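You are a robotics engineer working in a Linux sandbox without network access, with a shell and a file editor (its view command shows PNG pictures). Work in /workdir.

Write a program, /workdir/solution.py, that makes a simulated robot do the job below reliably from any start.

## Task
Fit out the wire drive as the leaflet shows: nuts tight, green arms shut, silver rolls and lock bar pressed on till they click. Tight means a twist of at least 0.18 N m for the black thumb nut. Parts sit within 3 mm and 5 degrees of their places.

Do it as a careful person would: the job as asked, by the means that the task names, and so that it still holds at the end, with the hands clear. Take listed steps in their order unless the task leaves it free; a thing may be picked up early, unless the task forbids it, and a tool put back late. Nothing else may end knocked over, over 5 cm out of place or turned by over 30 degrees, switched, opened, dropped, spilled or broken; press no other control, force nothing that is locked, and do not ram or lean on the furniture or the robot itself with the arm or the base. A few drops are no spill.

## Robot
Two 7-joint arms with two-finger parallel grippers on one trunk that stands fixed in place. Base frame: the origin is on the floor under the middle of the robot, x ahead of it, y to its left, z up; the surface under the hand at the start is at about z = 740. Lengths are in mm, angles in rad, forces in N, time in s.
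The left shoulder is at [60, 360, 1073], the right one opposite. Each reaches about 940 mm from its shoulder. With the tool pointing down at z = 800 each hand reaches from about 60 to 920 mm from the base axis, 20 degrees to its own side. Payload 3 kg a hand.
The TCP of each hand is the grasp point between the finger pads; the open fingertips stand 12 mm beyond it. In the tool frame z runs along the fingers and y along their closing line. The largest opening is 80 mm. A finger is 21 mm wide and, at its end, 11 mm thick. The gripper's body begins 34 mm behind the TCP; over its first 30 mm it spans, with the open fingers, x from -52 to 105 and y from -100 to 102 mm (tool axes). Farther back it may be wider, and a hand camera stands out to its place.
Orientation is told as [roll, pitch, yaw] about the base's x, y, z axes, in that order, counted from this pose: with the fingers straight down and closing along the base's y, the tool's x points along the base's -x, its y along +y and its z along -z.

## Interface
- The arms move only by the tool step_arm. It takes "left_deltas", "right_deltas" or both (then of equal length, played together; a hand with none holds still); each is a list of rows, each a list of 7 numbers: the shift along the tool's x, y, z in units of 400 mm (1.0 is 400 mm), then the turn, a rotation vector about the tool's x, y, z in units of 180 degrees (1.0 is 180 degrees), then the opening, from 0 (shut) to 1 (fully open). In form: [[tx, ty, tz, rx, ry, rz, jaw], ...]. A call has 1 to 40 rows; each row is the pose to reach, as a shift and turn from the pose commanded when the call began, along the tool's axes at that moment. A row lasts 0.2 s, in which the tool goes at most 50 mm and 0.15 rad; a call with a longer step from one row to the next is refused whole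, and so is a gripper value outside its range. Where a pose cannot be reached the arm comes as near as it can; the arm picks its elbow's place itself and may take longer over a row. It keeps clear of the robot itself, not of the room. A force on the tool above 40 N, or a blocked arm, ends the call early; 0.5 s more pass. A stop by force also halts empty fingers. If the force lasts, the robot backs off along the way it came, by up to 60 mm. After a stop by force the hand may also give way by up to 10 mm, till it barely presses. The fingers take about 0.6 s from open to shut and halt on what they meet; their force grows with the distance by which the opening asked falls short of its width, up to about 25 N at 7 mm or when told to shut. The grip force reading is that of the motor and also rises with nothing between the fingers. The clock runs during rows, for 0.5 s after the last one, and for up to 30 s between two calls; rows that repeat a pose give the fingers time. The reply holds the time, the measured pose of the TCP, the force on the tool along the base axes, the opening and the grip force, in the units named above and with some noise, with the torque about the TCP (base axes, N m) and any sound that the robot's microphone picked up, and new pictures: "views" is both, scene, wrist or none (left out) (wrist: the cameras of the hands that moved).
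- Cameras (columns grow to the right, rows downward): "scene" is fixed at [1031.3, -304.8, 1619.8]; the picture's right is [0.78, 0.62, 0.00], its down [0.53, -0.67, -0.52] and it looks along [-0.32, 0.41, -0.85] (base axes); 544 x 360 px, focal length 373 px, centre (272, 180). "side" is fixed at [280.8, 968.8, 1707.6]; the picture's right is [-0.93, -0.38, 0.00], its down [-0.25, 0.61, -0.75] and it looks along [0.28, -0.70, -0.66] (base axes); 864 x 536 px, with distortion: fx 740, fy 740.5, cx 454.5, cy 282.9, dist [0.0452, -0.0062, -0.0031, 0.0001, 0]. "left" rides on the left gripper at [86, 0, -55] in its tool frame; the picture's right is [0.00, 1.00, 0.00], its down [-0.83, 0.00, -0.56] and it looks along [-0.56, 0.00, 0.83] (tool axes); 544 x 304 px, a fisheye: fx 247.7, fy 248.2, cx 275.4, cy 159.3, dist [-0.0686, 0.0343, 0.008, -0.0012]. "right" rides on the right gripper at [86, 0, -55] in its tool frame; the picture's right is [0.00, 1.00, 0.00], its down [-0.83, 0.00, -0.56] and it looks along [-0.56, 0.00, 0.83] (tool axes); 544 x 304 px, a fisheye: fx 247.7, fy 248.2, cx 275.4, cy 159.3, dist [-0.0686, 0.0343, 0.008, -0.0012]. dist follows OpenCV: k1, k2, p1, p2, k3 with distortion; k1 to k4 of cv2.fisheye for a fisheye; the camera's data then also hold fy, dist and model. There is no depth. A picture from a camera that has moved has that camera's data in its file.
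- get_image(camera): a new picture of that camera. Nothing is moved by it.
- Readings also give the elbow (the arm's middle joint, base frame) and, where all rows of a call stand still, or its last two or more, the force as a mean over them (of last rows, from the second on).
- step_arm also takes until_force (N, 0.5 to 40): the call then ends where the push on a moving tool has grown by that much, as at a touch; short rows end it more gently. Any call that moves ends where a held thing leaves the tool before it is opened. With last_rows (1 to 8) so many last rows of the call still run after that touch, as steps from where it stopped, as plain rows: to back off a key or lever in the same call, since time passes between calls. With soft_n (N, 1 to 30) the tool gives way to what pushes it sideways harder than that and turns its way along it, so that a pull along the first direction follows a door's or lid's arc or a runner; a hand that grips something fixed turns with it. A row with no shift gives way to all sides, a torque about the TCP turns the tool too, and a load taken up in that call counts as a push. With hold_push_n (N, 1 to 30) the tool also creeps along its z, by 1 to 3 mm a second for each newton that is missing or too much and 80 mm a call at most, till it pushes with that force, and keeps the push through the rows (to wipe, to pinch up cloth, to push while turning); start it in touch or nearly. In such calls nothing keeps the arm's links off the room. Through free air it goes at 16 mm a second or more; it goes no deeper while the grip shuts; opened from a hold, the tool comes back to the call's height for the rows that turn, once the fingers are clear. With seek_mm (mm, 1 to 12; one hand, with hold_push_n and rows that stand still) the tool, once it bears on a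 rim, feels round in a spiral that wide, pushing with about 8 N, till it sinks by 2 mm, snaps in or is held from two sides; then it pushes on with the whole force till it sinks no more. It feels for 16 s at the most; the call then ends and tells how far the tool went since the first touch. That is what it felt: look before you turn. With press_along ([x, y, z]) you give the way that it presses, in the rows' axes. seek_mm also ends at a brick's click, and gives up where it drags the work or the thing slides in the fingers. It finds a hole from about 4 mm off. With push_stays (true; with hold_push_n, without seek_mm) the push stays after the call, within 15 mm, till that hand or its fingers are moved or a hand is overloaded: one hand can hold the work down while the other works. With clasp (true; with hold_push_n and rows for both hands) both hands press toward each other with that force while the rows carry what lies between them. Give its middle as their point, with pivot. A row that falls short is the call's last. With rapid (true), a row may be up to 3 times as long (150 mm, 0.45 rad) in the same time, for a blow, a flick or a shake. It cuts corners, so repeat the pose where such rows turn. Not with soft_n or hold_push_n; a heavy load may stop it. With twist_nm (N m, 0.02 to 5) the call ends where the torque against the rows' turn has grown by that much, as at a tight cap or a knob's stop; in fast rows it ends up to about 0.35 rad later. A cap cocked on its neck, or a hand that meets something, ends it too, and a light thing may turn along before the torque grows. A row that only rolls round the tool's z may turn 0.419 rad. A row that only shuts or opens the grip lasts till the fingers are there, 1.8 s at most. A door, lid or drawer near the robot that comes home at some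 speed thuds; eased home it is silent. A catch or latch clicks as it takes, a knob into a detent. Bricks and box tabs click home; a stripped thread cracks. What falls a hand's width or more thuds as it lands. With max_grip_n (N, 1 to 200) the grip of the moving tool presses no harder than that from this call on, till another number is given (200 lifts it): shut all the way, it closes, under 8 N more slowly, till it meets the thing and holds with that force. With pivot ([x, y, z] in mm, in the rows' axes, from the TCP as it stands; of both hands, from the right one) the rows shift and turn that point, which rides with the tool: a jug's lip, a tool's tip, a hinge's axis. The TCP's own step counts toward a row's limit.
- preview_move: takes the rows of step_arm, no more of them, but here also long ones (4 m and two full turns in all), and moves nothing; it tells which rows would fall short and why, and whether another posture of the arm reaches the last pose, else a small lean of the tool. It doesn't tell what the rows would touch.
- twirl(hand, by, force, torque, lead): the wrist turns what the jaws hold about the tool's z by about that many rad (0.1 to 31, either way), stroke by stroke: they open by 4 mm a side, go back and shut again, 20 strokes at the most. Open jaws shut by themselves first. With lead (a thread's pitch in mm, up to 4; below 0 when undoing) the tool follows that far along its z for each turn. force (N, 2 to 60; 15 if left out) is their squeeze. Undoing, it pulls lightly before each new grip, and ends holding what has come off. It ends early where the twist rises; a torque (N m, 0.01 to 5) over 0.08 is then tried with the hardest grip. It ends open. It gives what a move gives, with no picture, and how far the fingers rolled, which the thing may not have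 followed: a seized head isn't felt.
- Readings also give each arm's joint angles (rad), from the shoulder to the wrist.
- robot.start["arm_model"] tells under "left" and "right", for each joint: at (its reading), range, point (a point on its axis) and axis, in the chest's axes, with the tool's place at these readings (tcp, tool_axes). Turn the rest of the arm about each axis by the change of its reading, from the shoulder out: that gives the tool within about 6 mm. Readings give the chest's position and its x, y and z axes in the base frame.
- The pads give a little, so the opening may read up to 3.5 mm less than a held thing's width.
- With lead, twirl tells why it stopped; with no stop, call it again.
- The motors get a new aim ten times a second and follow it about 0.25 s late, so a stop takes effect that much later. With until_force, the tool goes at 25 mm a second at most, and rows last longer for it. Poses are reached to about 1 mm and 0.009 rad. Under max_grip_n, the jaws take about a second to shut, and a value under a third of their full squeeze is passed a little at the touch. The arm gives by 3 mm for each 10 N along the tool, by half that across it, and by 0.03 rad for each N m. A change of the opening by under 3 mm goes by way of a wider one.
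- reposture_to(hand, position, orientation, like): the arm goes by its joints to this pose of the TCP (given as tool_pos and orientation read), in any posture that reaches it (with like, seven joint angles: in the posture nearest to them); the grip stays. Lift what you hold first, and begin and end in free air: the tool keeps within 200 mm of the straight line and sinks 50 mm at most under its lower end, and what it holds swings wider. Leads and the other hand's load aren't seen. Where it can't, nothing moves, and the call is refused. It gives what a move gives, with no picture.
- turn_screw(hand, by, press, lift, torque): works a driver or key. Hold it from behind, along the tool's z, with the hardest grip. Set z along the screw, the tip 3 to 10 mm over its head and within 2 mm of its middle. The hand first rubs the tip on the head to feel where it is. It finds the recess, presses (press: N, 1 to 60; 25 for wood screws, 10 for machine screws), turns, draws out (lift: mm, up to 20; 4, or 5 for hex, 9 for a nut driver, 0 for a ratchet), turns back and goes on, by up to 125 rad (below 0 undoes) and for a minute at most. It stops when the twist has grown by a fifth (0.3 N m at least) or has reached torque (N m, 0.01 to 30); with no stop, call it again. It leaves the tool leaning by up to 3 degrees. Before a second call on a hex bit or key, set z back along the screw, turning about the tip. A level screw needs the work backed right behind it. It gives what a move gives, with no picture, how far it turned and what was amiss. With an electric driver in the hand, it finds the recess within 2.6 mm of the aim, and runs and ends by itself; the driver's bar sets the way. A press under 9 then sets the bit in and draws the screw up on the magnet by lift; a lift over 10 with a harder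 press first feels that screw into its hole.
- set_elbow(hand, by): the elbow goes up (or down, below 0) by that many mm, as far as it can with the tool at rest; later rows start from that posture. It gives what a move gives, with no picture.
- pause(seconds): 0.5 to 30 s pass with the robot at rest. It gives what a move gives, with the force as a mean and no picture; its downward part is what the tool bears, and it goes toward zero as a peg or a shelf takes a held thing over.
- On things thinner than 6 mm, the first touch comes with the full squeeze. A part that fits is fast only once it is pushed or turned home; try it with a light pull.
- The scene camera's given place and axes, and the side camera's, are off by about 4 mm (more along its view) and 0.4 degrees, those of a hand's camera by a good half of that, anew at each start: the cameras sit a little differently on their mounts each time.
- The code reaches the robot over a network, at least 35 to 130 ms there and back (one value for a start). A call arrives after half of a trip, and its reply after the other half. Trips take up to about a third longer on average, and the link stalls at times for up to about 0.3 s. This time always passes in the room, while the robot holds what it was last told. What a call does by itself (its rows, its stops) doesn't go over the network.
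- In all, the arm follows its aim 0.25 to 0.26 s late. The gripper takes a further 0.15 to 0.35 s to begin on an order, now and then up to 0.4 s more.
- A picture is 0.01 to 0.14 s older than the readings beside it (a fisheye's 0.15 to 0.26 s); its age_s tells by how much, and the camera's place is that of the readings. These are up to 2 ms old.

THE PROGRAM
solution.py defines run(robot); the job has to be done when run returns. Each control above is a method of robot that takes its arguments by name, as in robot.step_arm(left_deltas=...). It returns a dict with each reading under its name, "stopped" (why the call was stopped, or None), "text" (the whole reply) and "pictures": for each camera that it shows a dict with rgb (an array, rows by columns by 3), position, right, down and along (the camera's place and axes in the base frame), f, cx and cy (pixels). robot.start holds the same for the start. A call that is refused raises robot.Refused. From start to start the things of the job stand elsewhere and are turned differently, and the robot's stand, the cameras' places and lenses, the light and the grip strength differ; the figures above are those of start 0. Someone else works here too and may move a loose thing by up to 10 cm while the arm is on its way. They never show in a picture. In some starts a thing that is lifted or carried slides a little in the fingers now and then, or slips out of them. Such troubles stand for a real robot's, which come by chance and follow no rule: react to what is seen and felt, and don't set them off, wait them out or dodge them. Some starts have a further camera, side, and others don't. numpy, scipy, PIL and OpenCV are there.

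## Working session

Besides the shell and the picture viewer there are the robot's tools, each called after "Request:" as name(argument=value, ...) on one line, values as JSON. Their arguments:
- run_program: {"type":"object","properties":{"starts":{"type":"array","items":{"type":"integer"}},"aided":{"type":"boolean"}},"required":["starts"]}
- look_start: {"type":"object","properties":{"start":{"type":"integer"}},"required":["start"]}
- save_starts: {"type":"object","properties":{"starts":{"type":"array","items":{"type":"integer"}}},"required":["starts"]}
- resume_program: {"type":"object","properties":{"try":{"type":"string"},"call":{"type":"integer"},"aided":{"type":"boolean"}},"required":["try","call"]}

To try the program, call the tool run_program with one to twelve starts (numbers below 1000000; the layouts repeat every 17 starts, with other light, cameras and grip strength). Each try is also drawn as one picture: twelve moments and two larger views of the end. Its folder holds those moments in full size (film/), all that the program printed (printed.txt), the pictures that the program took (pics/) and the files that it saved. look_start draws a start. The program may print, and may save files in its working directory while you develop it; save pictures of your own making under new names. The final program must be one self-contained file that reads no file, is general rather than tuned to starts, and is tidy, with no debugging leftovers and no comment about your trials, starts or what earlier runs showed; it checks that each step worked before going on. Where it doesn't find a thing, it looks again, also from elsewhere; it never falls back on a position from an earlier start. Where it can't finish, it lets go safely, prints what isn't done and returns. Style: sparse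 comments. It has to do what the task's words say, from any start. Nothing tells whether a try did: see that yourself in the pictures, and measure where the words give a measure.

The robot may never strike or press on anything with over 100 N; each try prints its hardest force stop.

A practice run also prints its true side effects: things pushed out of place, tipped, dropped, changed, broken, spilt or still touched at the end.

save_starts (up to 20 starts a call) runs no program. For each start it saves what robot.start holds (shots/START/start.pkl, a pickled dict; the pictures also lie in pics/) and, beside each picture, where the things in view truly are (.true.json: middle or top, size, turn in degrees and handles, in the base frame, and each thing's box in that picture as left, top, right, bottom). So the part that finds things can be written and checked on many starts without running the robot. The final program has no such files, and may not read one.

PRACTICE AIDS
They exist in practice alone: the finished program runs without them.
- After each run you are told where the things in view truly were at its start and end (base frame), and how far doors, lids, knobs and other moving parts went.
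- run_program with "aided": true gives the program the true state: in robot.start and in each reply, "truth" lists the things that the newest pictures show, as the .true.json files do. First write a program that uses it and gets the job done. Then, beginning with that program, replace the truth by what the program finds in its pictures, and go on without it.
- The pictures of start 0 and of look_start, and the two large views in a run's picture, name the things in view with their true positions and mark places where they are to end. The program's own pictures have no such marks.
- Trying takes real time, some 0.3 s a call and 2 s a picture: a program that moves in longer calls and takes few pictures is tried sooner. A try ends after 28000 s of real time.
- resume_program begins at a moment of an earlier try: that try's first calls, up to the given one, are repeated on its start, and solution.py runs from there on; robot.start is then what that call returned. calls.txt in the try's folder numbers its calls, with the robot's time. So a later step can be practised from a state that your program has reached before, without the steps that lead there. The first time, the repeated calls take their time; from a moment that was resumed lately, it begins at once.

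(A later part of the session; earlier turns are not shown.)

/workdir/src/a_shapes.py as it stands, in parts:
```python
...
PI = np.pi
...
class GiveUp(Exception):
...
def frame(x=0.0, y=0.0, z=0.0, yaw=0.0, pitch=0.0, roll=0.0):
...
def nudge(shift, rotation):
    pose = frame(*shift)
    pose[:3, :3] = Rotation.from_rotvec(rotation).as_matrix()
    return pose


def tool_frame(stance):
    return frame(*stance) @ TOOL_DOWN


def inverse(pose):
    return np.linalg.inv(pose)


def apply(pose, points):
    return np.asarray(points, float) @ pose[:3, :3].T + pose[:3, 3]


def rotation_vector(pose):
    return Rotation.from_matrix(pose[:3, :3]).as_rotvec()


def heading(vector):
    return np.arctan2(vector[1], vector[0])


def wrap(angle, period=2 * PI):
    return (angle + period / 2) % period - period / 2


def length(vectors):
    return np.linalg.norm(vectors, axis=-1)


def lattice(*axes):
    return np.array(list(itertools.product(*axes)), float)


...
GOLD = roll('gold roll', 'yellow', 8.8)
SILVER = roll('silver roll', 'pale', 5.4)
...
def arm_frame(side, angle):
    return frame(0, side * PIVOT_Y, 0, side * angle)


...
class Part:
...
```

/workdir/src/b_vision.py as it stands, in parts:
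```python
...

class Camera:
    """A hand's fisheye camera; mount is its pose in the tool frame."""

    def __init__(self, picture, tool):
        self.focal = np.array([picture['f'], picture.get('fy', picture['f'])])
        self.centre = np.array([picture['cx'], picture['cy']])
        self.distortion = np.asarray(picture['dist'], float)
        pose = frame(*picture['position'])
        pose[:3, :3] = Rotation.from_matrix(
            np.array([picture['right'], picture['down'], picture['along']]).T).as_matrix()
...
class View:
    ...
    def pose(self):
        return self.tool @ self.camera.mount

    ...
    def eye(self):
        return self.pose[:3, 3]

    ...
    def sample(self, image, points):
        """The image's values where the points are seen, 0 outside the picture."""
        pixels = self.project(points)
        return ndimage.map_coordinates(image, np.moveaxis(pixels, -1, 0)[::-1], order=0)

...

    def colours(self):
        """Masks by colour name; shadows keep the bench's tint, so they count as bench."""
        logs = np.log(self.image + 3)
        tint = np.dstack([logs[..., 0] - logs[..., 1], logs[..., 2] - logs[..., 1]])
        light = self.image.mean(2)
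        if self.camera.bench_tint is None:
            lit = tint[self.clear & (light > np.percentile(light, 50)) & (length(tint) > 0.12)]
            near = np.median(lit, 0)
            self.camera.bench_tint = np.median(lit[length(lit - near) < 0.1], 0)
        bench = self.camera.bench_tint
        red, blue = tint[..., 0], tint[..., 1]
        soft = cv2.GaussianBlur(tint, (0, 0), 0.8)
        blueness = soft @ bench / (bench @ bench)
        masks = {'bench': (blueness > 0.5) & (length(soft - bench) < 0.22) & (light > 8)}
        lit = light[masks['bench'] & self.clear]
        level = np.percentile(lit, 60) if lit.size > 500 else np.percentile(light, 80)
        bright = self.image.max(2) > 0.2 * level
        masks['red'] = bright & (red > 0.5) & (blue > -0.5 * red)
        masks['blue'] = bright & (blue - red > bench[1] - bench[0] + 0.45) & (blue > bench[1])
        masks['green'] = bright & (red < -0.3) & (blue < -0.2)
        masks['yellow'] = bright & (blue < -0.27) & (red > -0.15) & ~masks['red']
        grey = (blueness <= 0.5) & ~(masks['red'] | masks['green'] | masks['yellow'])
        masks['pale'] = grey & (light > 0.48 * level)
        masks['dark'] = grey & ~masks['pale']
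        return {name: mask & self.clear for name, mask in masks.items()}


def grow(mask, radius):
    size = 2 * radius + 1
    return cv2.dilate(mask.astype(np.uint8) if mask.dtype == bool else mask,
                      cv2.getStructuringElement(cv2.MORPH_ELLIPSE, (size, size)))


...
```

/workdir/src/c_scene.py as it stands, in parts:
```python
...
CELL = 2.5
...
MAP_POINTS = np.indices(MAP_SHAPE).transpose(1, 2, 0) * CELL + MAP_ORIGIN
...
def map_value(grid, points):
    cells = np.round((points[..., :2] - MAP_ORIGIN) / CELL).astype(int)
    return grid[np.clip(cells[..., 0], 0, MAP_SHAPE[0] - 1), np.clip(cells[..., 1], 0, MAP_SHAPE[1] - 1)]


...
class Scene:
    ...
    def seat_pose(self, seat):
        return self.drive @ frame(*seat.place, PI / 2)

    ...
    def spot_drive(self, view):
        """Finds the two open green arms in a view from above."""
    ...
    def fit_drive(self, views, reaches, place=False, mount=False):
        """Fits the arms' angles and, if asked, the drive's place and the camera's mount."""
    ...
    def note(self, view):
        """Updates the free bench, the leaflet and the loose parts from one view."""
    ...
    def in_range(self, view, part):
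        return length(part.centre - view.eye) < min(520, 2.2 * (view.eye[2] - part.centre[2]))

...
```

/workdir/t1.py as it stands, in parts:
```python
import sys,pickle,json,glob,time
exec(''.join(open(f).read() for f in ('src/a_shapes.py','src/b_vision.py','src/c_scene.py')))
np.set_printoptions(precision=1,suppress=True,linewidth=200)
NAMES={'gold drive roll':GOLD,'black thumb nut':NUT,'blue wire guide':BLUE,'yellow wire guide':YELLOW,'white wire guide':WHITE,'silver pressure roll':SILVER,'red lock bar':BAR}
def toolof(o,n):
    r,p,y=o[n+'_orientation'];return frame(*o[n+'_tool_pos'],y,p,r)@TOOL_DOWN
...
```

View /workdir/v/a.png

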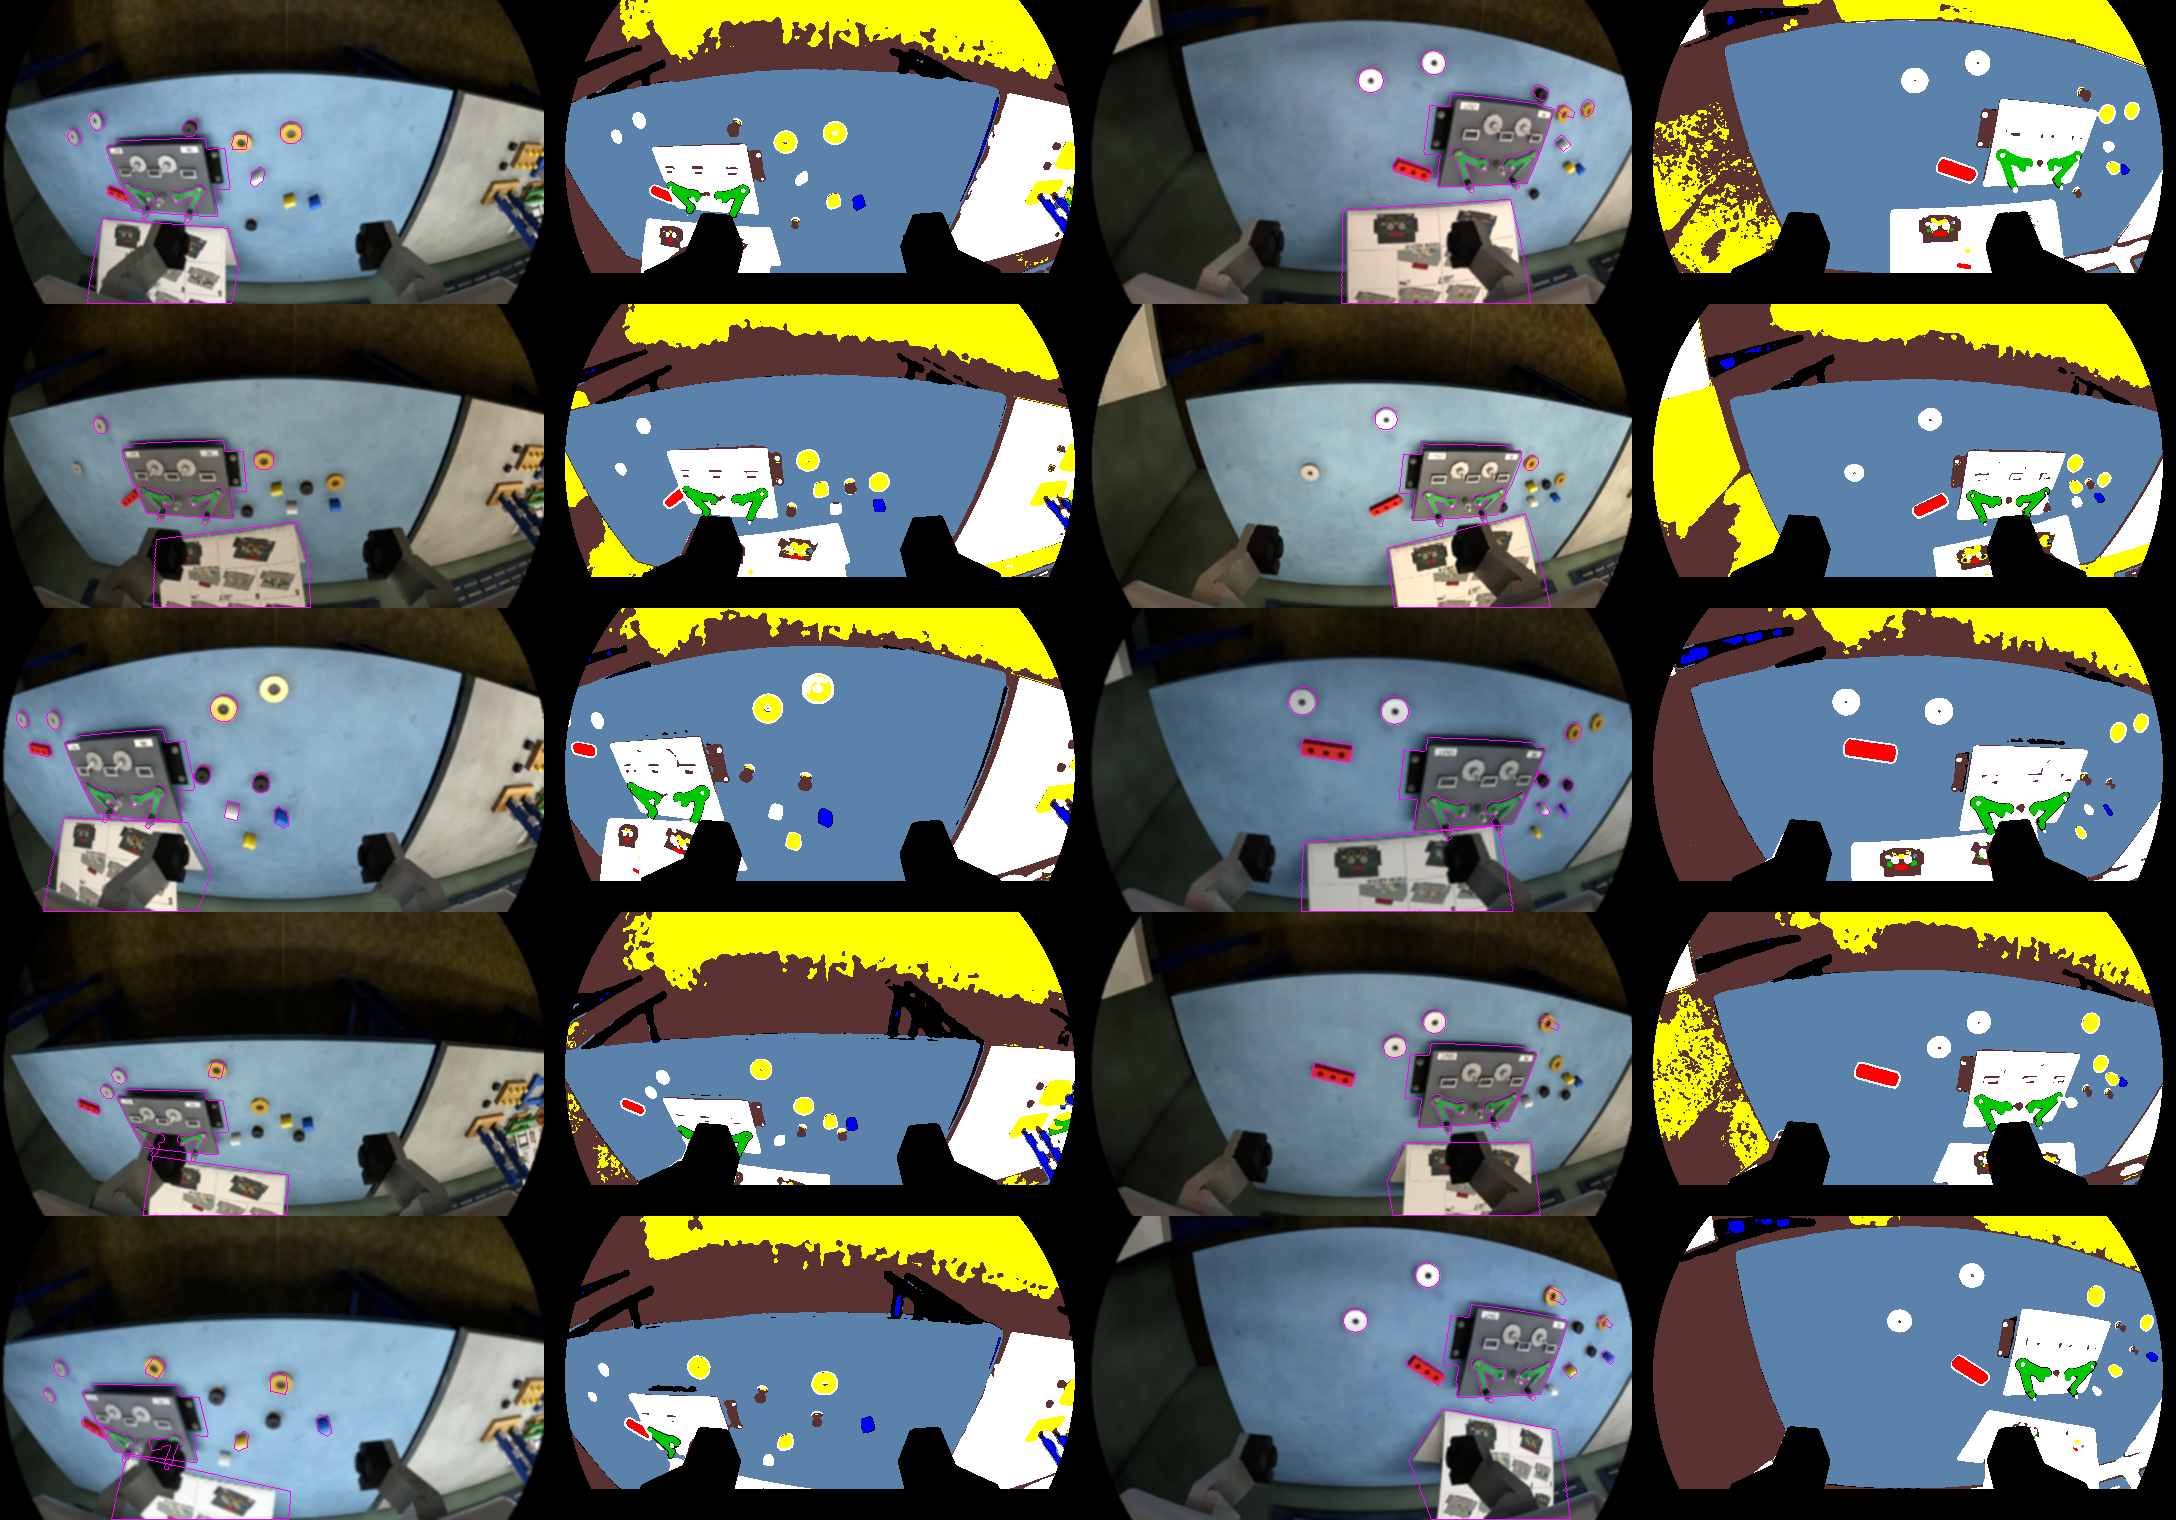

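```bash
cd /workdir && cat > t2.py <<'E'
from t1 import *
rows={}
for s in list(range(17))+list(range(100,140)):
    o=pickle.load(open(f'shots/{s}/start.pkl','rb'));T={}
    for f in glob.glob(f'shots/{s}/pics/*.true.json'):
        for t in json.load(open(f))['things']: T[(t['name'],tuple(t['centre']))]=t
    for n in ('left','right'):
        tool=toolof(o,n);p=o['pictures'][n];v=View(Camera(p,tool),p['rgb'],tool,80);v.colours()
        def col(P):
            ok=v.sample(v.clear,P)
            if ok.mean()<.8: return None
            c=np.median([v.sample(v.image[...,i],P[ok]) for i in range(3)],1);l=np.log(c+3);return np.r_[l[0]-l[1],l[2]-l[1],c.mean()]
        pl=col(lattice((660,665,670),range(0,100,10),(780,)))
        if pl is None: continue
        rows.setdefault('plate',[]).append(np.r_[pl,s]);rows.setdefault('bench',[]).append(np.r_[v.camera.bench_tint,0,s]);rows.setdefault('bench-plate',[]).append(np.r_[v.camera.bench_tint-pl[:2],0,s])
        for (nm,c),t in T.items():
            if nm in NAMES and length(v.eye-c)<520:
                k=NAMES[nm];r=14 if k in(GOLD,SILVER) else 3
                a=np.arange(12)*PI/6;q=col(np.array(c)+np.c_[r*np.cos(a),r*np.sin(a),a*0+k.size[2]/2*(1 if r>5 else .3)])
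                if q is not None: rows.setdefault(nm,[]).append(np.r_[q[:2]-v.camera.bench_tint,q[2]/pl[2],s])
np.set_printoptions(precision=2)
for k,r in rows.items():
    r=np.array(r);print(k,len(r),'\n',np.percentile(r[:,:3],[0,5,50,95,100],axis=0).T)
r=np.array(rows['gold drive roll']);print(r[np.argsort(-r[:,1])[:8]])
E
python3 t2.py
```

```text
plate 114 
 [[ -0.09  -0.08  -0.02   0.03   0.08]
 [ -0.12  -0.08  -0.01   0.04   0.06]
 [ 67.69  85.73 109.14 133.24 151.42]]
bench 114 
 [[-0.31 -0.28 -0.22 -0.17  0.2 ]
 [-0.56  0.05  0.11  0.16  0.2 ]
 [ 0.    0.    0.    0.    0.  ]]
bench-plate 114 
 [[-0.24 -0.22 -0.21 -0.19  0.19]
 [-0.56  0.1   0.13  0.15  0.16]
 [ 0.    0.    0.    0.    0.  ]]
gold drive roll 112 
 [[ 0.18  0.21  0.37  0.45  0.49]
 [-1.3  -1.08 -0.88 -0.48 -0.25]
 [ 1.16  1.22  1.58  2.39  2.99]]
white wire guide 31 
 [[ 0.18  0.19  0.22  0.24  0.24]
 [-0.19 -0.17 -0.15 -0.11 -0.09]
 [ 1.39  1.6   1.97  2.79  2.99]]
black thumb nut 80 
 [[ 0.22  0.24  0.25  0.28  0.29]
 [-0.21 -0.19 -0.15 -0.11 -0.07]
 [ 0.37  0.44  0.53  0.66  0.75]]
silver pressure roll 114 
 [[ 0.16  0.18  0.24  0.26  0.31]
 [-0.2  -0.18 -0.15 -0.08 -0.05]
 [ 1.32  1.6   2.05  2.47  2.81]]
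red lock bar 40 
 [[ 1.39  1.54  1.96  2.46  2.75]
 [-0.54 -0.52 -0.38 -0.26 -0.21]
 [ 0.39  0.46  0.65  1.01  1.04]]
blue wire guide 30 
 [[-1.02 -0.94 -0.69 -0.46 -0.39]
 [ 0.36  0.41  0.54  0.66  0.77]
 [ 0.57  0.75  1.04  1.52  1.66]]
yellow wire guide 31 
 [[ 0.2   0.25  0.33  0.4   0.41]
 [-2.55 -2.19 -1.66 -0.94 -0.88]
 [ 0.95  1.02  1.39  1.9   2.08]]
[[  0.21  -0.25   1.65 126.  ]
 [  0.18  -0.26   1.79 113.  ]
 [  0.23  -0.33   2.12  13.  ]
 [  0.2   -0.43   1.77 138.  ]
 [  0.22  -0.43   2.33   2.  ]
 [  0.21  -0.47   1.79   7.  ]
 [  0.23  -0.49   2.39 132.  ]
 [  0.24  -0.5    2.99   5.  ]]
```

```bash
cd /workdir && python3 - <<'E'
s=open('src/b_vision.py').read()
a=s.index("    def colours(self):");b=s.index("def grow(")
s=s[:a]+'''    def colours(self):
        """Masks by colour name; shadows keep the bench's tint, so they count as bench."""
        logs = np.log(self.image + 3)
        tint = np.dstack([logs[..., 0] - logs[..., 1], logs[..., 2] - logs[..., 1]])
        light = self.image.mean(2)
        if self.camera.bench_tint is None:
            lit = tint[self.clear & (light > np.percentile(light, 50))]
            lit = lit[lit[:, 1] - lit[:, 0] > np.percentile(lit[:, 1] - lit[:, 0], 95) - 0.12]
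            self.camera.bench_tint = np.median(lit, 0)
        white = self.camera.bench_tint - BENCH_TINT
        red, blue = np.moveaxis(tint - white, 2, 0)
        soft = cv2.GaussianBlur(tint, (0, 0), 0.8) - white
        blueness = soft @ BENCH_TINT / (BENCH_TINT @ BENCH_TINT)
        masks = {'bench': (blueness > 0.5) & (length(soft - BENCH_TINT) < 0.22) & (light > 8)}
        lit = light[masks['bench'] & self.clear]
        level = np.percentile(lit, 60) if lit.size > 500 else np.percentile(light, 80)
        bright = self.image.max(2) > 0.2 * level
        glaring = (self.image[..., :2].min(2) > 225) & (np.maximum(blue, tint[..., 1]) < -0.08)
        masks['red'] = bright & (red > 0.5) & (blue > -0.5 * red)
        masks['blue'] = bright & (blue - red > 0.8) & (blue > 0.15)
        masks['green'] = bright & (red < -0.28) & (blue < -0.2)
        masks['yellow'] = glaring | bright & (blue < -0.24) & (red > -0.13) & ~masks['red']
        grey = (blueness <= 0.5) & ~(masks['red'] | masks['green'] | masks['yellow'])
        masks['pale'] = grey & (light > 0.52 * level)
        masks['dark'] = grey & ~masks['pale']
        return {name: mask & self.clear for name, mask in masks.items()}


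'''+s[b:]
s=s.replace('''class Camera:
''','''# The bench's light blue as log(R/G), log(B/G); each camera's cast is measured against it.
BENCH_TINT = np.array([-0.21, 0.13])


class Camera:
''')
open('src/b_vision.py','w').write(s)
s=open('src/c_scene.py').read()
s=s.replace("return length(part.centre - view.eye) < min(520, 2.2 * (view.eye[2] - part.centre[2]))","return length(part.centre - view.eye) < min(430, 2.2 * (view.eye[2] - self.bench))")
open('src/c_scene.py','w').write(s)
E
cat > src/d_hand.py <<'E'


# ---------------------------------------------------------------- the arms

def finger_points(opening):
    tips = lattice((-10.5, -5, 0, 5, 10.5), (0, 4, 8, 12), (12,))
    edges = lattice((-10.5, 0, 10.5), (0, 6, 12), (6, 0, -8))
    flare = np.vstack([lattice((-10.5, -5, 0, 5, 10.5), (12 + out,), (-8 - out,)) for out in (4, 8, 13)])
    one = np.vstack([tips, edges, flare]) + [0, opening / 2, 0]
    return np.vstack([one, one * [1, -1, 1]])


def body_points():
    palm = lattice(range(-18, 19, 6), range(-84, 85, 6), (-22.5,))
    body = lattice((-28, -14, 0, 14, 28), range(-99, 100, 6), (-33,))
    mounts = lattice((*range(-50, -29, 7), *range(35, 106, 7)), range(-30, 31, 6), (-33,))
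    mounts[:, 2] -= 0.7 * np.maximum(mounts[:, 0] - 75, 0)
    wrist = lattice((-55, 55), (-95, -50, 0, 50, 95), (-110, -160, -210))
    return np.vstack([palm, body, mounts, wrist])


BODY_POINTS = body_points()


def clearance(heights, stance, opening, load=None, wide=False):
    """How far the gripper, and points that it carries, are above all that lies under them."""
    tool = tool_frame(stance)
    groups = [(finger_points(opening), 0), (BODY_POINTS, 1)] + ([] if load is None else [(load, 0)])
    gaps = []
    for points, margin in groups:
        world = apply(tool, points)
        gaps.append((world[:, 2] - map_value(heights[margin + wide], world)).min())
    return min(gaps)


class Hand:
    UPPER_ARM, FOREARM, WRIST_LENGTH, WRIST_OFFSET = 326.6, 392.8, 207, 88

    def __init__(self, robot, name):
        self.robot, self.name = robot, name
        self.side = 1 if name == 'left' else -1
        model = robot.start['arm_model'][name]
        self.shoulder = np.add(robot.start['chest position'], model['point'][0])
        self.joint_ranges = model['range']
        self.read(robot.start)
        self.aim = self.tool
        self.jaw = min(80.0, self.opening)
        self.camera = Camera(robot.start['pictures'][name], self.tool)
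        self.load = None

    def read(self, reply):
        self.reply = reply
        roll, pitch, yaw = reply[self.name + '_orientation']
        self.tool = frame(*reply[self.name + '_tool_pos'], yaw, pitch, roll) @ TOOL_DOWN
        self.opening = max(0.0, reply[self.name + '_opening'])
        self.force = np.array(reply[self.name + '_wrist_force'])
        self.last_joint = reply[self.name + '_joint angles'][6]

    @property
    def stance(self):
        """The commanded pose, with the yaw counted on from the wrist's angle."""
        position, yaw = self.aim[:3, 3], heading(self.aim[:3, 1]) - PI / 2
        rough = heading(position - self.shoulder) + self.side * self.last_joint
        yaw = rough + wrap(yaw - rough)
        along = frame(yaw=-yaw)[:3, :3] @ self.aim[:3, 2]
        return np.r_[position, yaw, np.arctan2(-along[0], -along[2])]

    def reaches(self, stance, spare=3):
        """Checks the arm's length and the two wrist joints, with the elbow up."""
        along = tool_frame(stance)[:3, 2]
        flange = stance[:3] - self.WRIST_LENGTH * along - self.shoulder
        outward = flange - along * (flange @ along)
        wrist = flange - self.WRIST_OFFSET * outward / length(outward)
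        span = length(wrist)
        if not 220 < span < self.UPPER_ARM + self.FOREARM - spare:
            return False
        at_wrist = np.arccos((self.FOREARM ** 2 + span ** 2 - self.UPPER_ARM ** 2) / (2 * self.FOREARM * span))
        forearm = np.arcsin(wrist[2] / span) - at_wrist - 0.21
        bend = forearm - np.arctan2(along[2], along[:2] @ wrist[:2] / length(wrist[:2]))
        twist = self.side * (stance[3] - heading(wrist))
        low, high = self.joint_ranges[6]
        return bend > self.joint_ranges[5][0] + 0.1 and low + 0.2 < twist < high - 0.25

    def play(self, stances, **options):
        """Runs one row for each stance; tells whether all of them ran."""
        for first in range(0, len(stances), 40):
            goals = [tool_frame(stance) for stance in stances[first:first + 40]]
            steps = [inverse(self.aim) @ goal for goal in goals]
            rows = [np.r_[step[:3, 3] / 400, rotation_vector(step) / PI, self.jaw / 80].tolist()
                    for step in steps]
            extra = {key: value for key, value in options.items()
                     if key != 'views' or first + 40 >= len(stances)}
            self.read(self.robot.step_arm(**{self.name + '_deltas': rows}, **extra))
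            error = inverse(goals[-1]) @ self.tool
            arrived = (not self.reply['stopped'] and length(error[:3, 3]) < 3
                       and length(rotation_vector(error)) < 0.03)
            if arrived and 'hold_push_n' not in options:
                self.aim = goals[-1] @ nudge(0.3 * error[:3, 3], 0.3 * rotation_vector(error))
            else:
                self.aim = self.tool
            if not arrived:
                return False
        return True

    def move(self, *waypoints, step=40, **options):
        """Goes through the stances in straight lines, easing into each."""
        stances, here = [], self.stance
        for goal in map(np.asarray, waypoints):
            change = goal - here
            count = int(np.ceil(max(length(change[:3]) / step, length(change[3:]) / 0.12, 1e-6)))
            shares = np.arange(1, count + 1) / count
            if step > 10 and length(change[:3]) > 12:
                shares = np.r_[shares[:-1], 1 - 0.4 / count, 1 - 0.1 / count, 1]
            stances += [here + change * share for share in shares]
            here = goal
        if 'views' in options:
            stances.append(here)
        return self.play(stances, **options)

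    def stay(self, rows, **options):
        return self.play([self.stance] * rows, **options)

    def set_jaw(self, opening, **options):
        self.jaw = float(np.clip(opening, 0, 80))
        self.stay(3, **options)

    def rise(self, height, **options):
        return self.move(self.stance + [0, 0, height, 0, 0], **options)

    def view(self):
        """The picture of the last call, or else a new one."""
        if self.name not in self.reply.get('pictures', {}):
            self.stay(1, views='wrist')
        return View(self.camera, self.reply['pictures'][self.name]['rgb'], self.tool, self.opening)

    def heard(self, sound):
        return any(sound in line for line in self.reply['text'].splitlines() if line.startswith('heard'))

    def load_points(self):
        """The carried part's corners and faces in the tool frame."""
        if self.load is None:
            return None
        spans = [np.linspace(-size / 2, size / 2, int(size / 4) + 2) for size in self.load.kind.size]
        points = lattice(spans[0], spans[1], spans[2][[0, -1]])
        if self.load.kind.round:
            points = points[length(points[:, :2]) < self.load.kind.size[0] / 2 + 1]
        return apply(self.load.pose, points)

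    def route(self, start, goal):
        """Corners of a way that stays in reach: leaning tools are drawn in before they turn."""
        def drawn_in(stance):
            out = stance[:2] - self.shoulder[:2]
            return np.r_[self.shoulder[:2] + out * min(1, 740 / length(out)), stance[2:]]

        if all(self.reaches(stance, 0) for stance in np.linspace(start, goal, 12)[1:-1]):
            return [start, goal]
        upright = [1, 1, 1, 1, 0]
        return [start, drawn_in(start), drawn_in(start) * upright,
                drawn_in(goal) * upright, drawn_in(goal), goal]

    def travel(self, goal, heights, **options):
        """Goes up, across above everything on the way, and down to the goal."""
        start, goal = self.stance, np.asarray(goal, float)
        corners = self.route(start, goal)
        load, opening = self.load_points(), max(self.jaw, self.opening)
        level = -np.inf
        for here, there in zip(corners, corners[1:]):
            count = 2 + int(length(there[:2] - here[:2]) / 6 + length(there[3:] - here[3:]) / 0.06)
            for stance in np.linspace(here, there, count):
                level = max(level, stance[2] + 9 - clearance(heights, stance, opening, load, wide=True))
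        if length(goal[:2] - start[:2]) < 3 and length(goal[3:] - start[3:]) < 0.05:
            return self.move(goal, **options)
        lifted = [np.r_[corner[:2], max(corner[2], level), corner[3:]] for corner in corners]
        way = [start, *lifted, goal]
        return self.move(*[there for here, there in zip(way, way[1:]) if length(there - here) > 0.01],
                         **options)
E
cat > src/e_job.py <<'E'


# ---------------------------------------------------------------- planning grasps

@dataclass(eq=False)
class Grasp:
    hand: Hand
    stance: np.ndarray
    opening: float
    width: float
    final: bool
    cost: float


def tip_depth(pitch):
    return 12 * np.cos(pitch) + 10.5 * abs(np.sin(pitch))


def grasp_options(part, bench):
    """Yields (stance, opening, width, awkwardness); 0 is a grasp that the part can be fitted with."""
    kind = part.kind
    long, wide, _ = kind.size
    if kind.round:
        jaws = [(yaw, wide, 0, 0) for yaw in np.arange(0, PI, PI / 18)]
    else:
        yaw = heading(part.pose[:3, 0])
        jaws = [(yaw + skew, wide, skew, 0) for skew in (0, -0.25, 0.25, -0.5, 0.5, -0.75, 0.75)]
        if long < 50:
            jaws = jaws[:3] + [(yaw + PI / 2 + skew, long, skew, 0.1) for skew in (0, -0.2, 0.2)]
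    shifts = (0, -18, 18) if long > 50 else (0,)
    pitches = (0, -0.1, 0.1, -0.2, 0.2, -0.35, 0.35, -0.5, 0.5, 0.65, 0.8)
    for (yaw, width, skew, extra), shift, pitch in itertools.product(jaws, shifts, pitches):
        centre = apply(part.pose, (shift, 0, 0))
        z = max(centre[2] + kind.grip_height, bench + tip_depth(pitch) + 2.5)
        opening = (width + 21 * abs(np.sin(skew))) / np.cos(skew) + 14
        awkward = abs(pitch) + 1.5 * abs(skew) + abs(shift) / 60 + extra
        for half_turns in range(-2, 3):
            yield np.r_[centre[:2], z, yaw + half_turns * PI, pitch], opening, width, awkward


# ---------------------------------------------------------------- the job

class Job:
    HOVER = 65

    def __init__(self, robot):
        self.robot = robot
        self.left, self.right = Hand(robot, 'left'), Hand(robot, 'right')
        self.scene = Scene(bench=740.0)
        self.failed_grasps = []
        self.todo = []

    # ---- looking

    def over_drive(self, x, y, z, yaw=0.0, pitch=0.0):
        drive = self.scene.drive
        return np.r_[apply(drive, (x, y, z)), heading(drive[:3, 0]) + yaw, pitch]

    def go(self, hand, stance, **options):
        """Travels to the stance, with the other hand out of the way."""
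        other = self.right if hand is self.left else self.left
        if length(other.stance[:2] - stance[:2]) < 480:
            self.park(other)
        return hand.travel(stance, self.scene.heights(), **options)

    def park(self, hand):
        stance = np.r_[430, hand.side * 520, self.scene.bench + 260, 0, 0]
        if length(hand.stance - stance) > 10:
            hand.travel(stance, self.scene.heights())

    def look_from(self, hand, stance):
        self.go(hand, stance, views='wrist')
        return hand.view()

    def find_drive(self):
        scene, left = self.scene, self.left
        z = scene.bench + 270
        self.right.move(np.r_[430, -520, z, 0, 0])
        for x, y in ((640, 80), (560, 330), (560, -120), (480, 80), (700, 330)):
            left.move(np.r_[x, y, z, 0, 0], views='wrist')
            view = left.view()
            if scene.spot_drive(view) and scene.fit_drive([view], (6, 4, 2), place=True) > 0.5:
                break
            scene.drive = left.camera.bench_tint = None
        else:
            raise GiveUp('the drive was not found')
        scene.note(view)
        stances = [(-10, 0, 115, 1.2, 0), (-50, 0, 130, 0, -0.35), (-80, 0, 110, 0, 0.35),
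                   (-20, 30, 105, -PI / 2, 0), (-40, 10, 120, -2.7, -0.2)]
        views = [view] + [self.look_from(left, self.over_drive(*stance)) for stance in stances]
        if scene.fit_drive(views, (8, 5, 3, 2, 2), place=True, mount=True) < 0.6:
            raise GiveUp('the drive could not be measured')
        scene.loose, scene.paper_edge = [], scene.paper_edge[:0]
        for view in views:
            scene.note(view)

    def lookouts(self):
        places = [(-130, 250), (10, 250), (-130, -200), (0, -200), (-230, 30), (-130, 420), (10, 420),
                  (-130, -370), (0, -370)]
        stances = [self.over_drive(x, y, 160) for x, y in places]
        stances += [self.over_drive(x, side * y, 150, -side * PI / 2)
                    for x, y in ((-120, 260), (20, 260)) for side in (1, -1)]
        return [(self.left if stance[1] > 0 else self.right, stance) for stance in stances]

    def survey(self):
        self.find_drive()
        for hand, stance in self.lookouts()[:2]:
            self.scene.note(self.look_from(hand, stance))
        view = self.look_from(self.right, self.over_drive(-70, -40, 130, 0.6))
        self.scene.fit_drive([view], (10, 6, 3, 2), mount=True)
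        for hand, stance in self.lookouts()[2:4]:
            self.scene.note(self.look_from(hand, stance))

    def search(self, kind):
        for hand, stance in self.lookouts():
            if hand.reaches(stance):
                found = self.scene.note(self.look_from(hand, stance))
                if any(part.kind is kind for part in found):
                    return
        raise GiveUp(f'no {kind.name} was found')

    # ---- fetching

    def plan_grasp(self, part, near=None, final_only=False, heights=None):
        heights = heights or self.scene.heights(without=part)
        options = []
        for stance, opening, width, awkward in grasp_options(part, self.scene.bench):
            for hand in (self.left, self.right):
                final = hand is self.left and awkward == 0
                twist = hand.side * (stance[3] - heading(stance[:3] - hand.shoulder))
                if not -3.5 < twist < 1.9 or final_only and not final:
                    continue
                cost = awkward + (0 if final else 1) + 0.03 * abs(stance[3] + hand.side * 0.8)
                if near and hand is near.hand:
                    cost -= 0.3 * (length(stance[3:] - near.stance[3:]) < 0.15)
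                options.append(Grasp(hand, stance, opening, width, final, cost))
        best = None
        for grasp in sorted(options, key=lambda grasp: grasp.cost):
            if best and grasp.cost >= best.cost:
                break
            if not grasp.hand.reaches(grasp.stance) or any(
                    grasp.hand is failed.hand and length(grasp.stance[:2] - failed.stance[:2]) < 8
                    and length(grasp.stance[3:] - failed.stance[3:]) < 0.3 for failed in self.failed_grasps):
                continue
            for spare, wide, extra in ((0, True, 0), (0, False, 0.2), (6, False, 0.5)):
                if clearance(heights, grasp.stance, grasp.opening - spare, wide=wide) > 1:
                    grasp.opening -= spare
                    grasp.cost += extra
                    best = grasp if not best or grasp.cost < best.cost else best
                    break
        return best

    def best_grasp(self, kind, near=None):
        plans = [(part, self.plan_grasp(part, near)) for part in self.scene.loose if part.kind is kind]
        plans = [(part, grasp) for part, grasp in plans if grasp]
        if near:
            return min(plans, default=None,
                       key=lambda plan: plan[1].cost + length(plan[0].centre - near.stance[:3]) / 200)
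        return min(plans, default=None, key=lambda plan: plan[1].cost - plan[0].score)

    def fetch(self, kind):
        """Ends with a part of this kind held squarely in the upright left hand."""
        hovered = None
        for _ in range(14):
            plan = self.best_grasp(kind, hovered)
            if plan is None:
                self.search(kind)
                hovered = None
                continue
            part, grasp = plan
            hand = grasp.hand
            if not (hovered and hand is hovered.hand and length(grasp.stance[:2] - hovered.stance[:2]) < 20
                    and length(grasp.stance[3:] - hovered.stance[3:]) < 0.4):
                hand.jaw = grasp.opening
                self.scene.loose.remove(part)
                self.scene.loose.append(part)
                found = self.scene.note(self.look_from(hand, grasp.stance + [0, 0, self.HOVER, 0, 0]))
                if part in self.scene.loose:
                    self.scene.loose.remove(part)
                hovered = grasp if any(new.kind is kind for new in found) else None
                continue
            hovered = None
            if self.pick(part, grasp):
                if grasp.final:
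                    return
                self.bring_closer(hand)
        raise GiveUp(f'the {kind.name} could not be picked up')

    def pick(self, part, grasp):
        hand = grasp.hand
        hand.jaw = grasp.opening
        above = grasp.stance + [0, 0, min(26, part.kind.size[2] + 2), 0, 0]
        down = (hand.move(np.r_[above[:2], hand.stance[2], above[3:]], above)
                and hand.move(grasp.stance, step=4, until_force=6))
        if down:
            hand.set_jaw(0, views='wrist')
        if not down or not -4 < hand.opening - grasp.width < 4:
            self.failed_grasps.append(grasp)
            hand.set_jaw(grasp.opening)
            hand.rise(self.HOVER)
            return False
        self.scene.loose.remove(part)
        held = inverse(hand.tool) @ part.pose
        held[1, 3] = 0
        if not part.kind.round:
            skew = wrap(heading(part.pose[:3, 0]) - grasp.stance[3], PI / 2)
            held = inverse(hand.tool) @ nudge(hand.tool[:3, 3], (0, 0, -skew)) @ frame(*-hand.tool[:3, 3]) @ part.pose
            held[1, 3] = 0
        hand.load = Part(part.kind, held)
        hand.grasp = grasp
        return True

    def holding(self, hand):
        if hand.load and hand.opening < hand.grasp.width - 5:
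            hand.load = None
        return hand.load is not None

    def free_spot(self, hand):
        """A stance that sets the load down where the left hand can take it, or else nearer."""
        scene, grasp = self.scene, hand.grasp
        heights = scene.heights()
        bare = ndimage.binary_closing(scene.free, iterations=3) & (heights[0] < scene.bench + 1)
        room = ndimage.distance_transform_edt(bare) * CELL
        spots = MAP_POINTS[::6, ::6][room[::6, ::6] > hand.load.kind.size[0] / 2 + 22]
        beyond = np.maximum(length(spots - self.left.shoulder[:2]) - 765, 0)
        costs = length(spots - grasp.stance[:2]) + 4 * beyond - np.minimum(map_value(room, spots), 70)
        fallback = None
        for spot in spots[np.argsort(costs)][:250]:
            for turn in (0, -0.4, 0.4, -0.8, 0.8):
                stance = np.r_[spot, grasp.stance[2:]] + [0, 0, 0, turn, 0]
                if not hand.reaches(stance) or clearance(heights, stance, grasp.opening, wide=True) < 1:
                    continue
                placed = Part(hand.load.kind, tool_frame(stance) @ hand.load.pose)
                if self.plan_grasp(placed, final_only=True, heights=heights):
                    return stance
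                fallback = stance if fallback is None else fallback
                break
        if fallback is None:
            raise GiveUp(f'there is no room to set the {hand.load.kind.name} down')
        return fallback

    def bring_closer(self, hand):
        stance = self.free_spot(hand)
        self.go(hand, stance + [0, 0, 7, 0, 0])
        if self.holding(hand):
            hand.move(stance - [0, 0, 3, 0, 0], step=2, until_force=3)
            self.scene.loose.append(Part(hand.load.kind, hand.tool @ hand.load.pose))
        self.release(hand)

    def release(self, hand, gap=10):
        hand.load = None
        hand.set_jaw(hand.opening + gap)
        hand.rise(40)

    # ---- fitting

    def seating_stance(self, seat, yaw):
        """The stance that brings the load to its place."""
        offset = apply(tool_frame((0, 0, 0, yaw, 0)), self.left.load.centre)
        return np.r_[self.scene.seat_pose(seat)[:3, 3] - offset, yaw, 0]

    def seating_yaw(self, seat):
        hand, heights = self.left, self.scene.heights()
        along = heading(self.scene.seat_pose(seat)[:3, 0])
        yaws = along + np.arange(-2 * PI, PI, PI / 12 if seat.kind.round else PI)

        def merit(yaw):
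            stance, opening = self.seating_stance(seat, yaw), hand.opening + 8
            room = sum(min(clearance(heights, stance, opening, wide=wide), 2) for wide in (False, True))
            return 100 * hand.reaches(stance) + room - 0.1 * abs(yaw - hand.stance[3])

        return max(yaws, key=merit)

    def insert(self, seat):
        """Brings the load home; tells whether it got there."""
        hand = self.left
        yaw = self.seating_yaw(seat)
        home = self.seating_stance(seat, yaw)
        self.go(hand, home + [0, 0, seat.lead_in + 6, 0, 0], views='wrist')
        if not self.holding(hand):
            return False
        home[2] += 6 * (seat.kind is NUT)
        hand.move(home - [0, 0, 2, 0, 0], step=2.5, until_force=4)
        clicked = hand.heard('snap')
        if hand.tool[2, 3] > home[2] + 2:
            hand.stay(4, hold_push_n=4)
            clicked |= hand.heard('snap')
        if hand.tool[2, 3] > home[2] + 2:
            hand.stay(2, hold_push_n=max(8, seat.push), seek_mm=4)
            clicked |= hand.heard('snap')
        hand.stay(4, hold_push_n=seat.push)
        clicked |= hand.heard('snap')
        print(seat.label, 'depth', hand.tool[:3, 3] - home[:3], clicked)
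        return hand.tool[2, 3] < home[2] + 2 and (clicked or not seat.clicks)

    def tighten(self):
        hand = self.left
        for _ in range(6):
            hand.read(self.robot.twirl(hand=hand.name, by=31, force=15, torque=0.27, lead=1.0))
            hand.aim, hand.jaw = hand.tool, min(80.0, hand.opening)
            if 'torque asked' in (hand.reply['stopped'] or ''):
                return True
            hand.move(hand.stance * [1, 1, 1, 1, 0])
        return False

    def fit(self, seat):
        hand = self.left
        for _ in range(4):
            self.fetch(seat.kind)
            if self.insert(seat) and (seat.kind is not NUT or self.tighten()):
                self.release(hand, 8)
                self.scene.fitted[seat] = Part(seat.kind, self.scene.seat_pose(seat))
                hand.view()
                return
            if self.holding(hand):
                hand.rise(seat.lead_in + 8)
                self.bring_closer(hand)
        raise GiveUp(f'the {seat.label} would not go on')

    def pusher(self, side, angle, yaw, pitch):
        """The stance at which the shut fingertips touch the back of an arm's roll pin."""
        pin = ROLL_PIN * [1, side]
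        behind = pin + side * np.array([-pin[1], pin[0]]) * 15.5 / length(pin)
        point = apply(self.scene.drive @ arm_frame(side, angle), (*behind, 23))
        return np.r_[point, yaw, pitch]

    def shut_arm(self, side):
        hand, scene = self.left, self.scene
        yaw = heading(scene.drive[:3, 0]) - 0.3
        for _ in range(3):
            angle = scene.arm_angles[side]
            pitch = next((pitch for pitch in (0, -0.1, -0.17, -0.25)
                          if hand.reaches(self.pusher(side, angle + 0.1, yaw, pitch))), -0.3)
            start = self.pusher(side, angle + 0.1, yaw, pitch)
            hand.jaw = 0
            self.go(hand, start + [0, 0, 26, 0, 0])
            if hand.move(start, step=5, until_force=6):
                arc = [self.pusher(side, at, yaw, pitch) for at in np.arange(angle + 0.1, 0.06, -0.06)]
                arc += [self.pusher(side, at, yaw, pitch) for at in np.arange(0.06, -0.09, -0.015)]
                hand.play(arc, until_force=6)
                hand.move(self.pusher(side, 0.07, yaw, pitch), step=3)
                scene.arm_angles[side] = 0.0
            hand.rise(40)
            hand.jaw = 80
            scene.fit_drive([self.look_from(hand, self.over_drive(-10, side * 30, 100, -PI / 2))], (6, 3, 2))
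            print('arms', scene.arm_angles)
            if abs(scene.arm_angles[side]) < 0.025:
                return
        raise GiveUp('an arm would not shut')

    def do(self):
        self.survey()
        for seat in GOLD_SEATS + NUT_SEATS + GUIDE_SEATS:
            self.fit(seat)
        for side in ARMS:
            self.shut_arm(side)
        for seat in SILVER_SEATS + [BAR_SEAT]:
            self.fit(seat)
        self.look_from(self.left, self.over_drive(-40, 0, 130))
        self.park(self.left)


def run(robot):
    job = Job(robot)
    try:
        job.do()
    except GiveUp as reason:
        print('Not finished:', reason)
E
cat > dev.py <<'E'


# ======== development harness ========
import pickle, time, traceback
np.set_printoptions(precision=1, suppress=True, linewidth=220)
NAMES = {'gold drive roll': GOLD, 'black thumb nut': NUT, 'blue wire guide': BLUE, 'yellow wire guide': YELLOW, 'white wire guide': WHITE, 'silver pressure roll': SILVER, 'red lock bar': BAR}
_SKIP = ('time_s', 'left_', 'right_', 'chest', 'left joints', 'right joints', 'stops so far', 'stopped in')
LOG = []; CTX = ['']; JOB = []
import inspect, copy
def _where():
    return '>'.join(f.function for f in inspect.stack()[::-1] if f.function not in ('run', '_run', 'do', 'play', '_where', 'call', 'wrapped', '<module>', '<listcomp>') and f.filename == __file__)
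def _things(o):
    t = o.get('truth') or []
    return t['things'] if isinstance(t, dict) else t
class Spy:
    def __init__(s, r): s.r = r; s.start = r.start; s.Refused = r.Refused; s.n = 0
    def __getattr__(s, name):
        def call(**kw):
            o = getattr(s.r, name)(**kw); s.n += 1
            h = 'right' if 'right_deltas' in kw or kw.get('hand') == 'right' else 'left'
            w = _where()
            opt = {k: v for k, v in kw.items() if 'deltas' not in k and k != 'hand'}
            if h + '_tool_pos' in o:
                print(f"#{s.n} {o['time_s']:.0f} {h[0]} {w} {opt or ''} p{o[h+'_tool_pos']} o{o[h+'_orientation']} j{o[h+'_opening']} F{o[h+'_wrist_force']}", (o['stopped'] or '')[:110], [l[:150] for l in o['text'].split('\n') if not l.startswith(_SKIP)] or '')
            if o.get('pictures') and h in o['pictures']:
                job = JOB[0]; hand = getattr(job, h); r, p, y = o[h + '_orientation']
                tool = frame(*o[h + '_tool_pos'], y, p, r) @ TOOL_DOWN
                sc = job.scene
                LOG.append(dict(n=s.n, where=w, hand=h, pic=o['pictures'][h], tool=tool, opening=o[h + '_opening'], truth=_things(o), mount=hand.camera.mount, tint=hand.camera.bench_tint,
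                                load=hand.load and (hand.load.kind.name, hand.load.pose), drive=sc.drive, arms=dict(sc.arm_angles), fitted=[q.label for q in sc.fitted], ctx=CTX[0]))
                if hand.load:
                    est = (tool @ hand.load.pose)[:3, 3]
                    for t in _things(o):
                        if NAMES.get(t['name']) is hand.load.kind and length(est - t['centre']) < 25:
                            d = tool[:3, :3].T @ (t['centre'] - est)
                            print('   HELD', t['name'], 'off(tool)', d, 'tilt', t['tilt'], 'SLID' if length(d) > 2.2 or t['tilt'] > 2 + abs(np.degrees(p - hand.grasp.stance[4])) else '')
            if JOB and getattr(JOB[0], h).load and o.get('stopped') and 'force' not in o['stopped'] and 'twist' not in o['stopped'] and 'sank' not in o['stopped'] and name == 'step_arm':
                print('   EVENT', o['stopped'], [(t['name'], t['centre'], t.get('yaw'), t.get('tilt')) for t in _things(s.r.get_image(camera='scene')) if NAMES.get(t['name']) is getattr(JOB[0], h).load.kind])
            return o
        return call
def _wrap(cls, name, after):
    f = getattr(cls, name)
    def wrapped(self, *a, **k):
        r = f(self, *a, **k); after(self, r, *a); return r
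    setattr(cls, name, wrapped)
def _noted(sc, found, view):
    T = [t for e in LOG if np.allclose(e['tool'], view.tool) for t in e['truth']]
    out = []
    for p in found:
        c = [t for t in T if NAMES.get(t['name']) is p.kind and length(p.centre - t['centre']) < 15]
        out.append(f"{p.kind.name.split()[0]} {p.centre[:2]} s{p.score:.2f}" + ((f" e{p.centre[:2] - c[0]['centre'][:2]}" + ('' if p.kind.round else f" {np.degrees(wrap(heading(p.pose[:3,0])-np.radians(c[0]['yaw']),PI)):.0f}d")) if c else ' ?' if T else ''))
    print('   SAW', ' | '.join(out))
_wrap(Scene, 'note', _noted)
_wrap(Scene, 'fit_drive', lambda sc, r, views, *a: print('   DRIVE', np.round(sc.drive[:3, 3], 2).tolist(), round(heading(sc.drive[:3, 0]), 4), {k: round(float(np.degrees(v)), 1) for k, v in sc.arm_angles.items()}, 'share %.2f' % r, 'mount', np.round(views[0].camera.mount[:3, 3], 2).tolist()))
_fit = Job.fit
def fit(self, seat):
    CTX[0] = seat.label; print('== FIT', seat.label); return _fit(self, seat)
Job.fit = fit
_init = Job.__init__
def _ji(self, robot): _init(self, robot); JOB.append(self)
Job.__init__ = _ji
_run = run
def run(robot):
    t0 = time.time()
    try: _run(Spy(robot))
    except Exception: traceback.print_exc(file=__import__('sys').stdout)
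    pickle.dump(LOG, open('log.pkl', 'wb'))
    print('cpu', round(time.process_time()), 'wall', round(time.time() - t0), 'pics', len(LOG))
    for _ in range(40): print('.')
E
cat > mk.sh <<'E'
#!/bin/sh
# mk.sh [final]
cd /workdir
cat src/*.py > solution.py
[ "$1" = final ] || cat dev.py >> solution.py
python3 -m py_compile solution.py && wc -l solution.py
E
chmod +x mk.sh; ./mk.sh
```

```text
1280 solution.py
```

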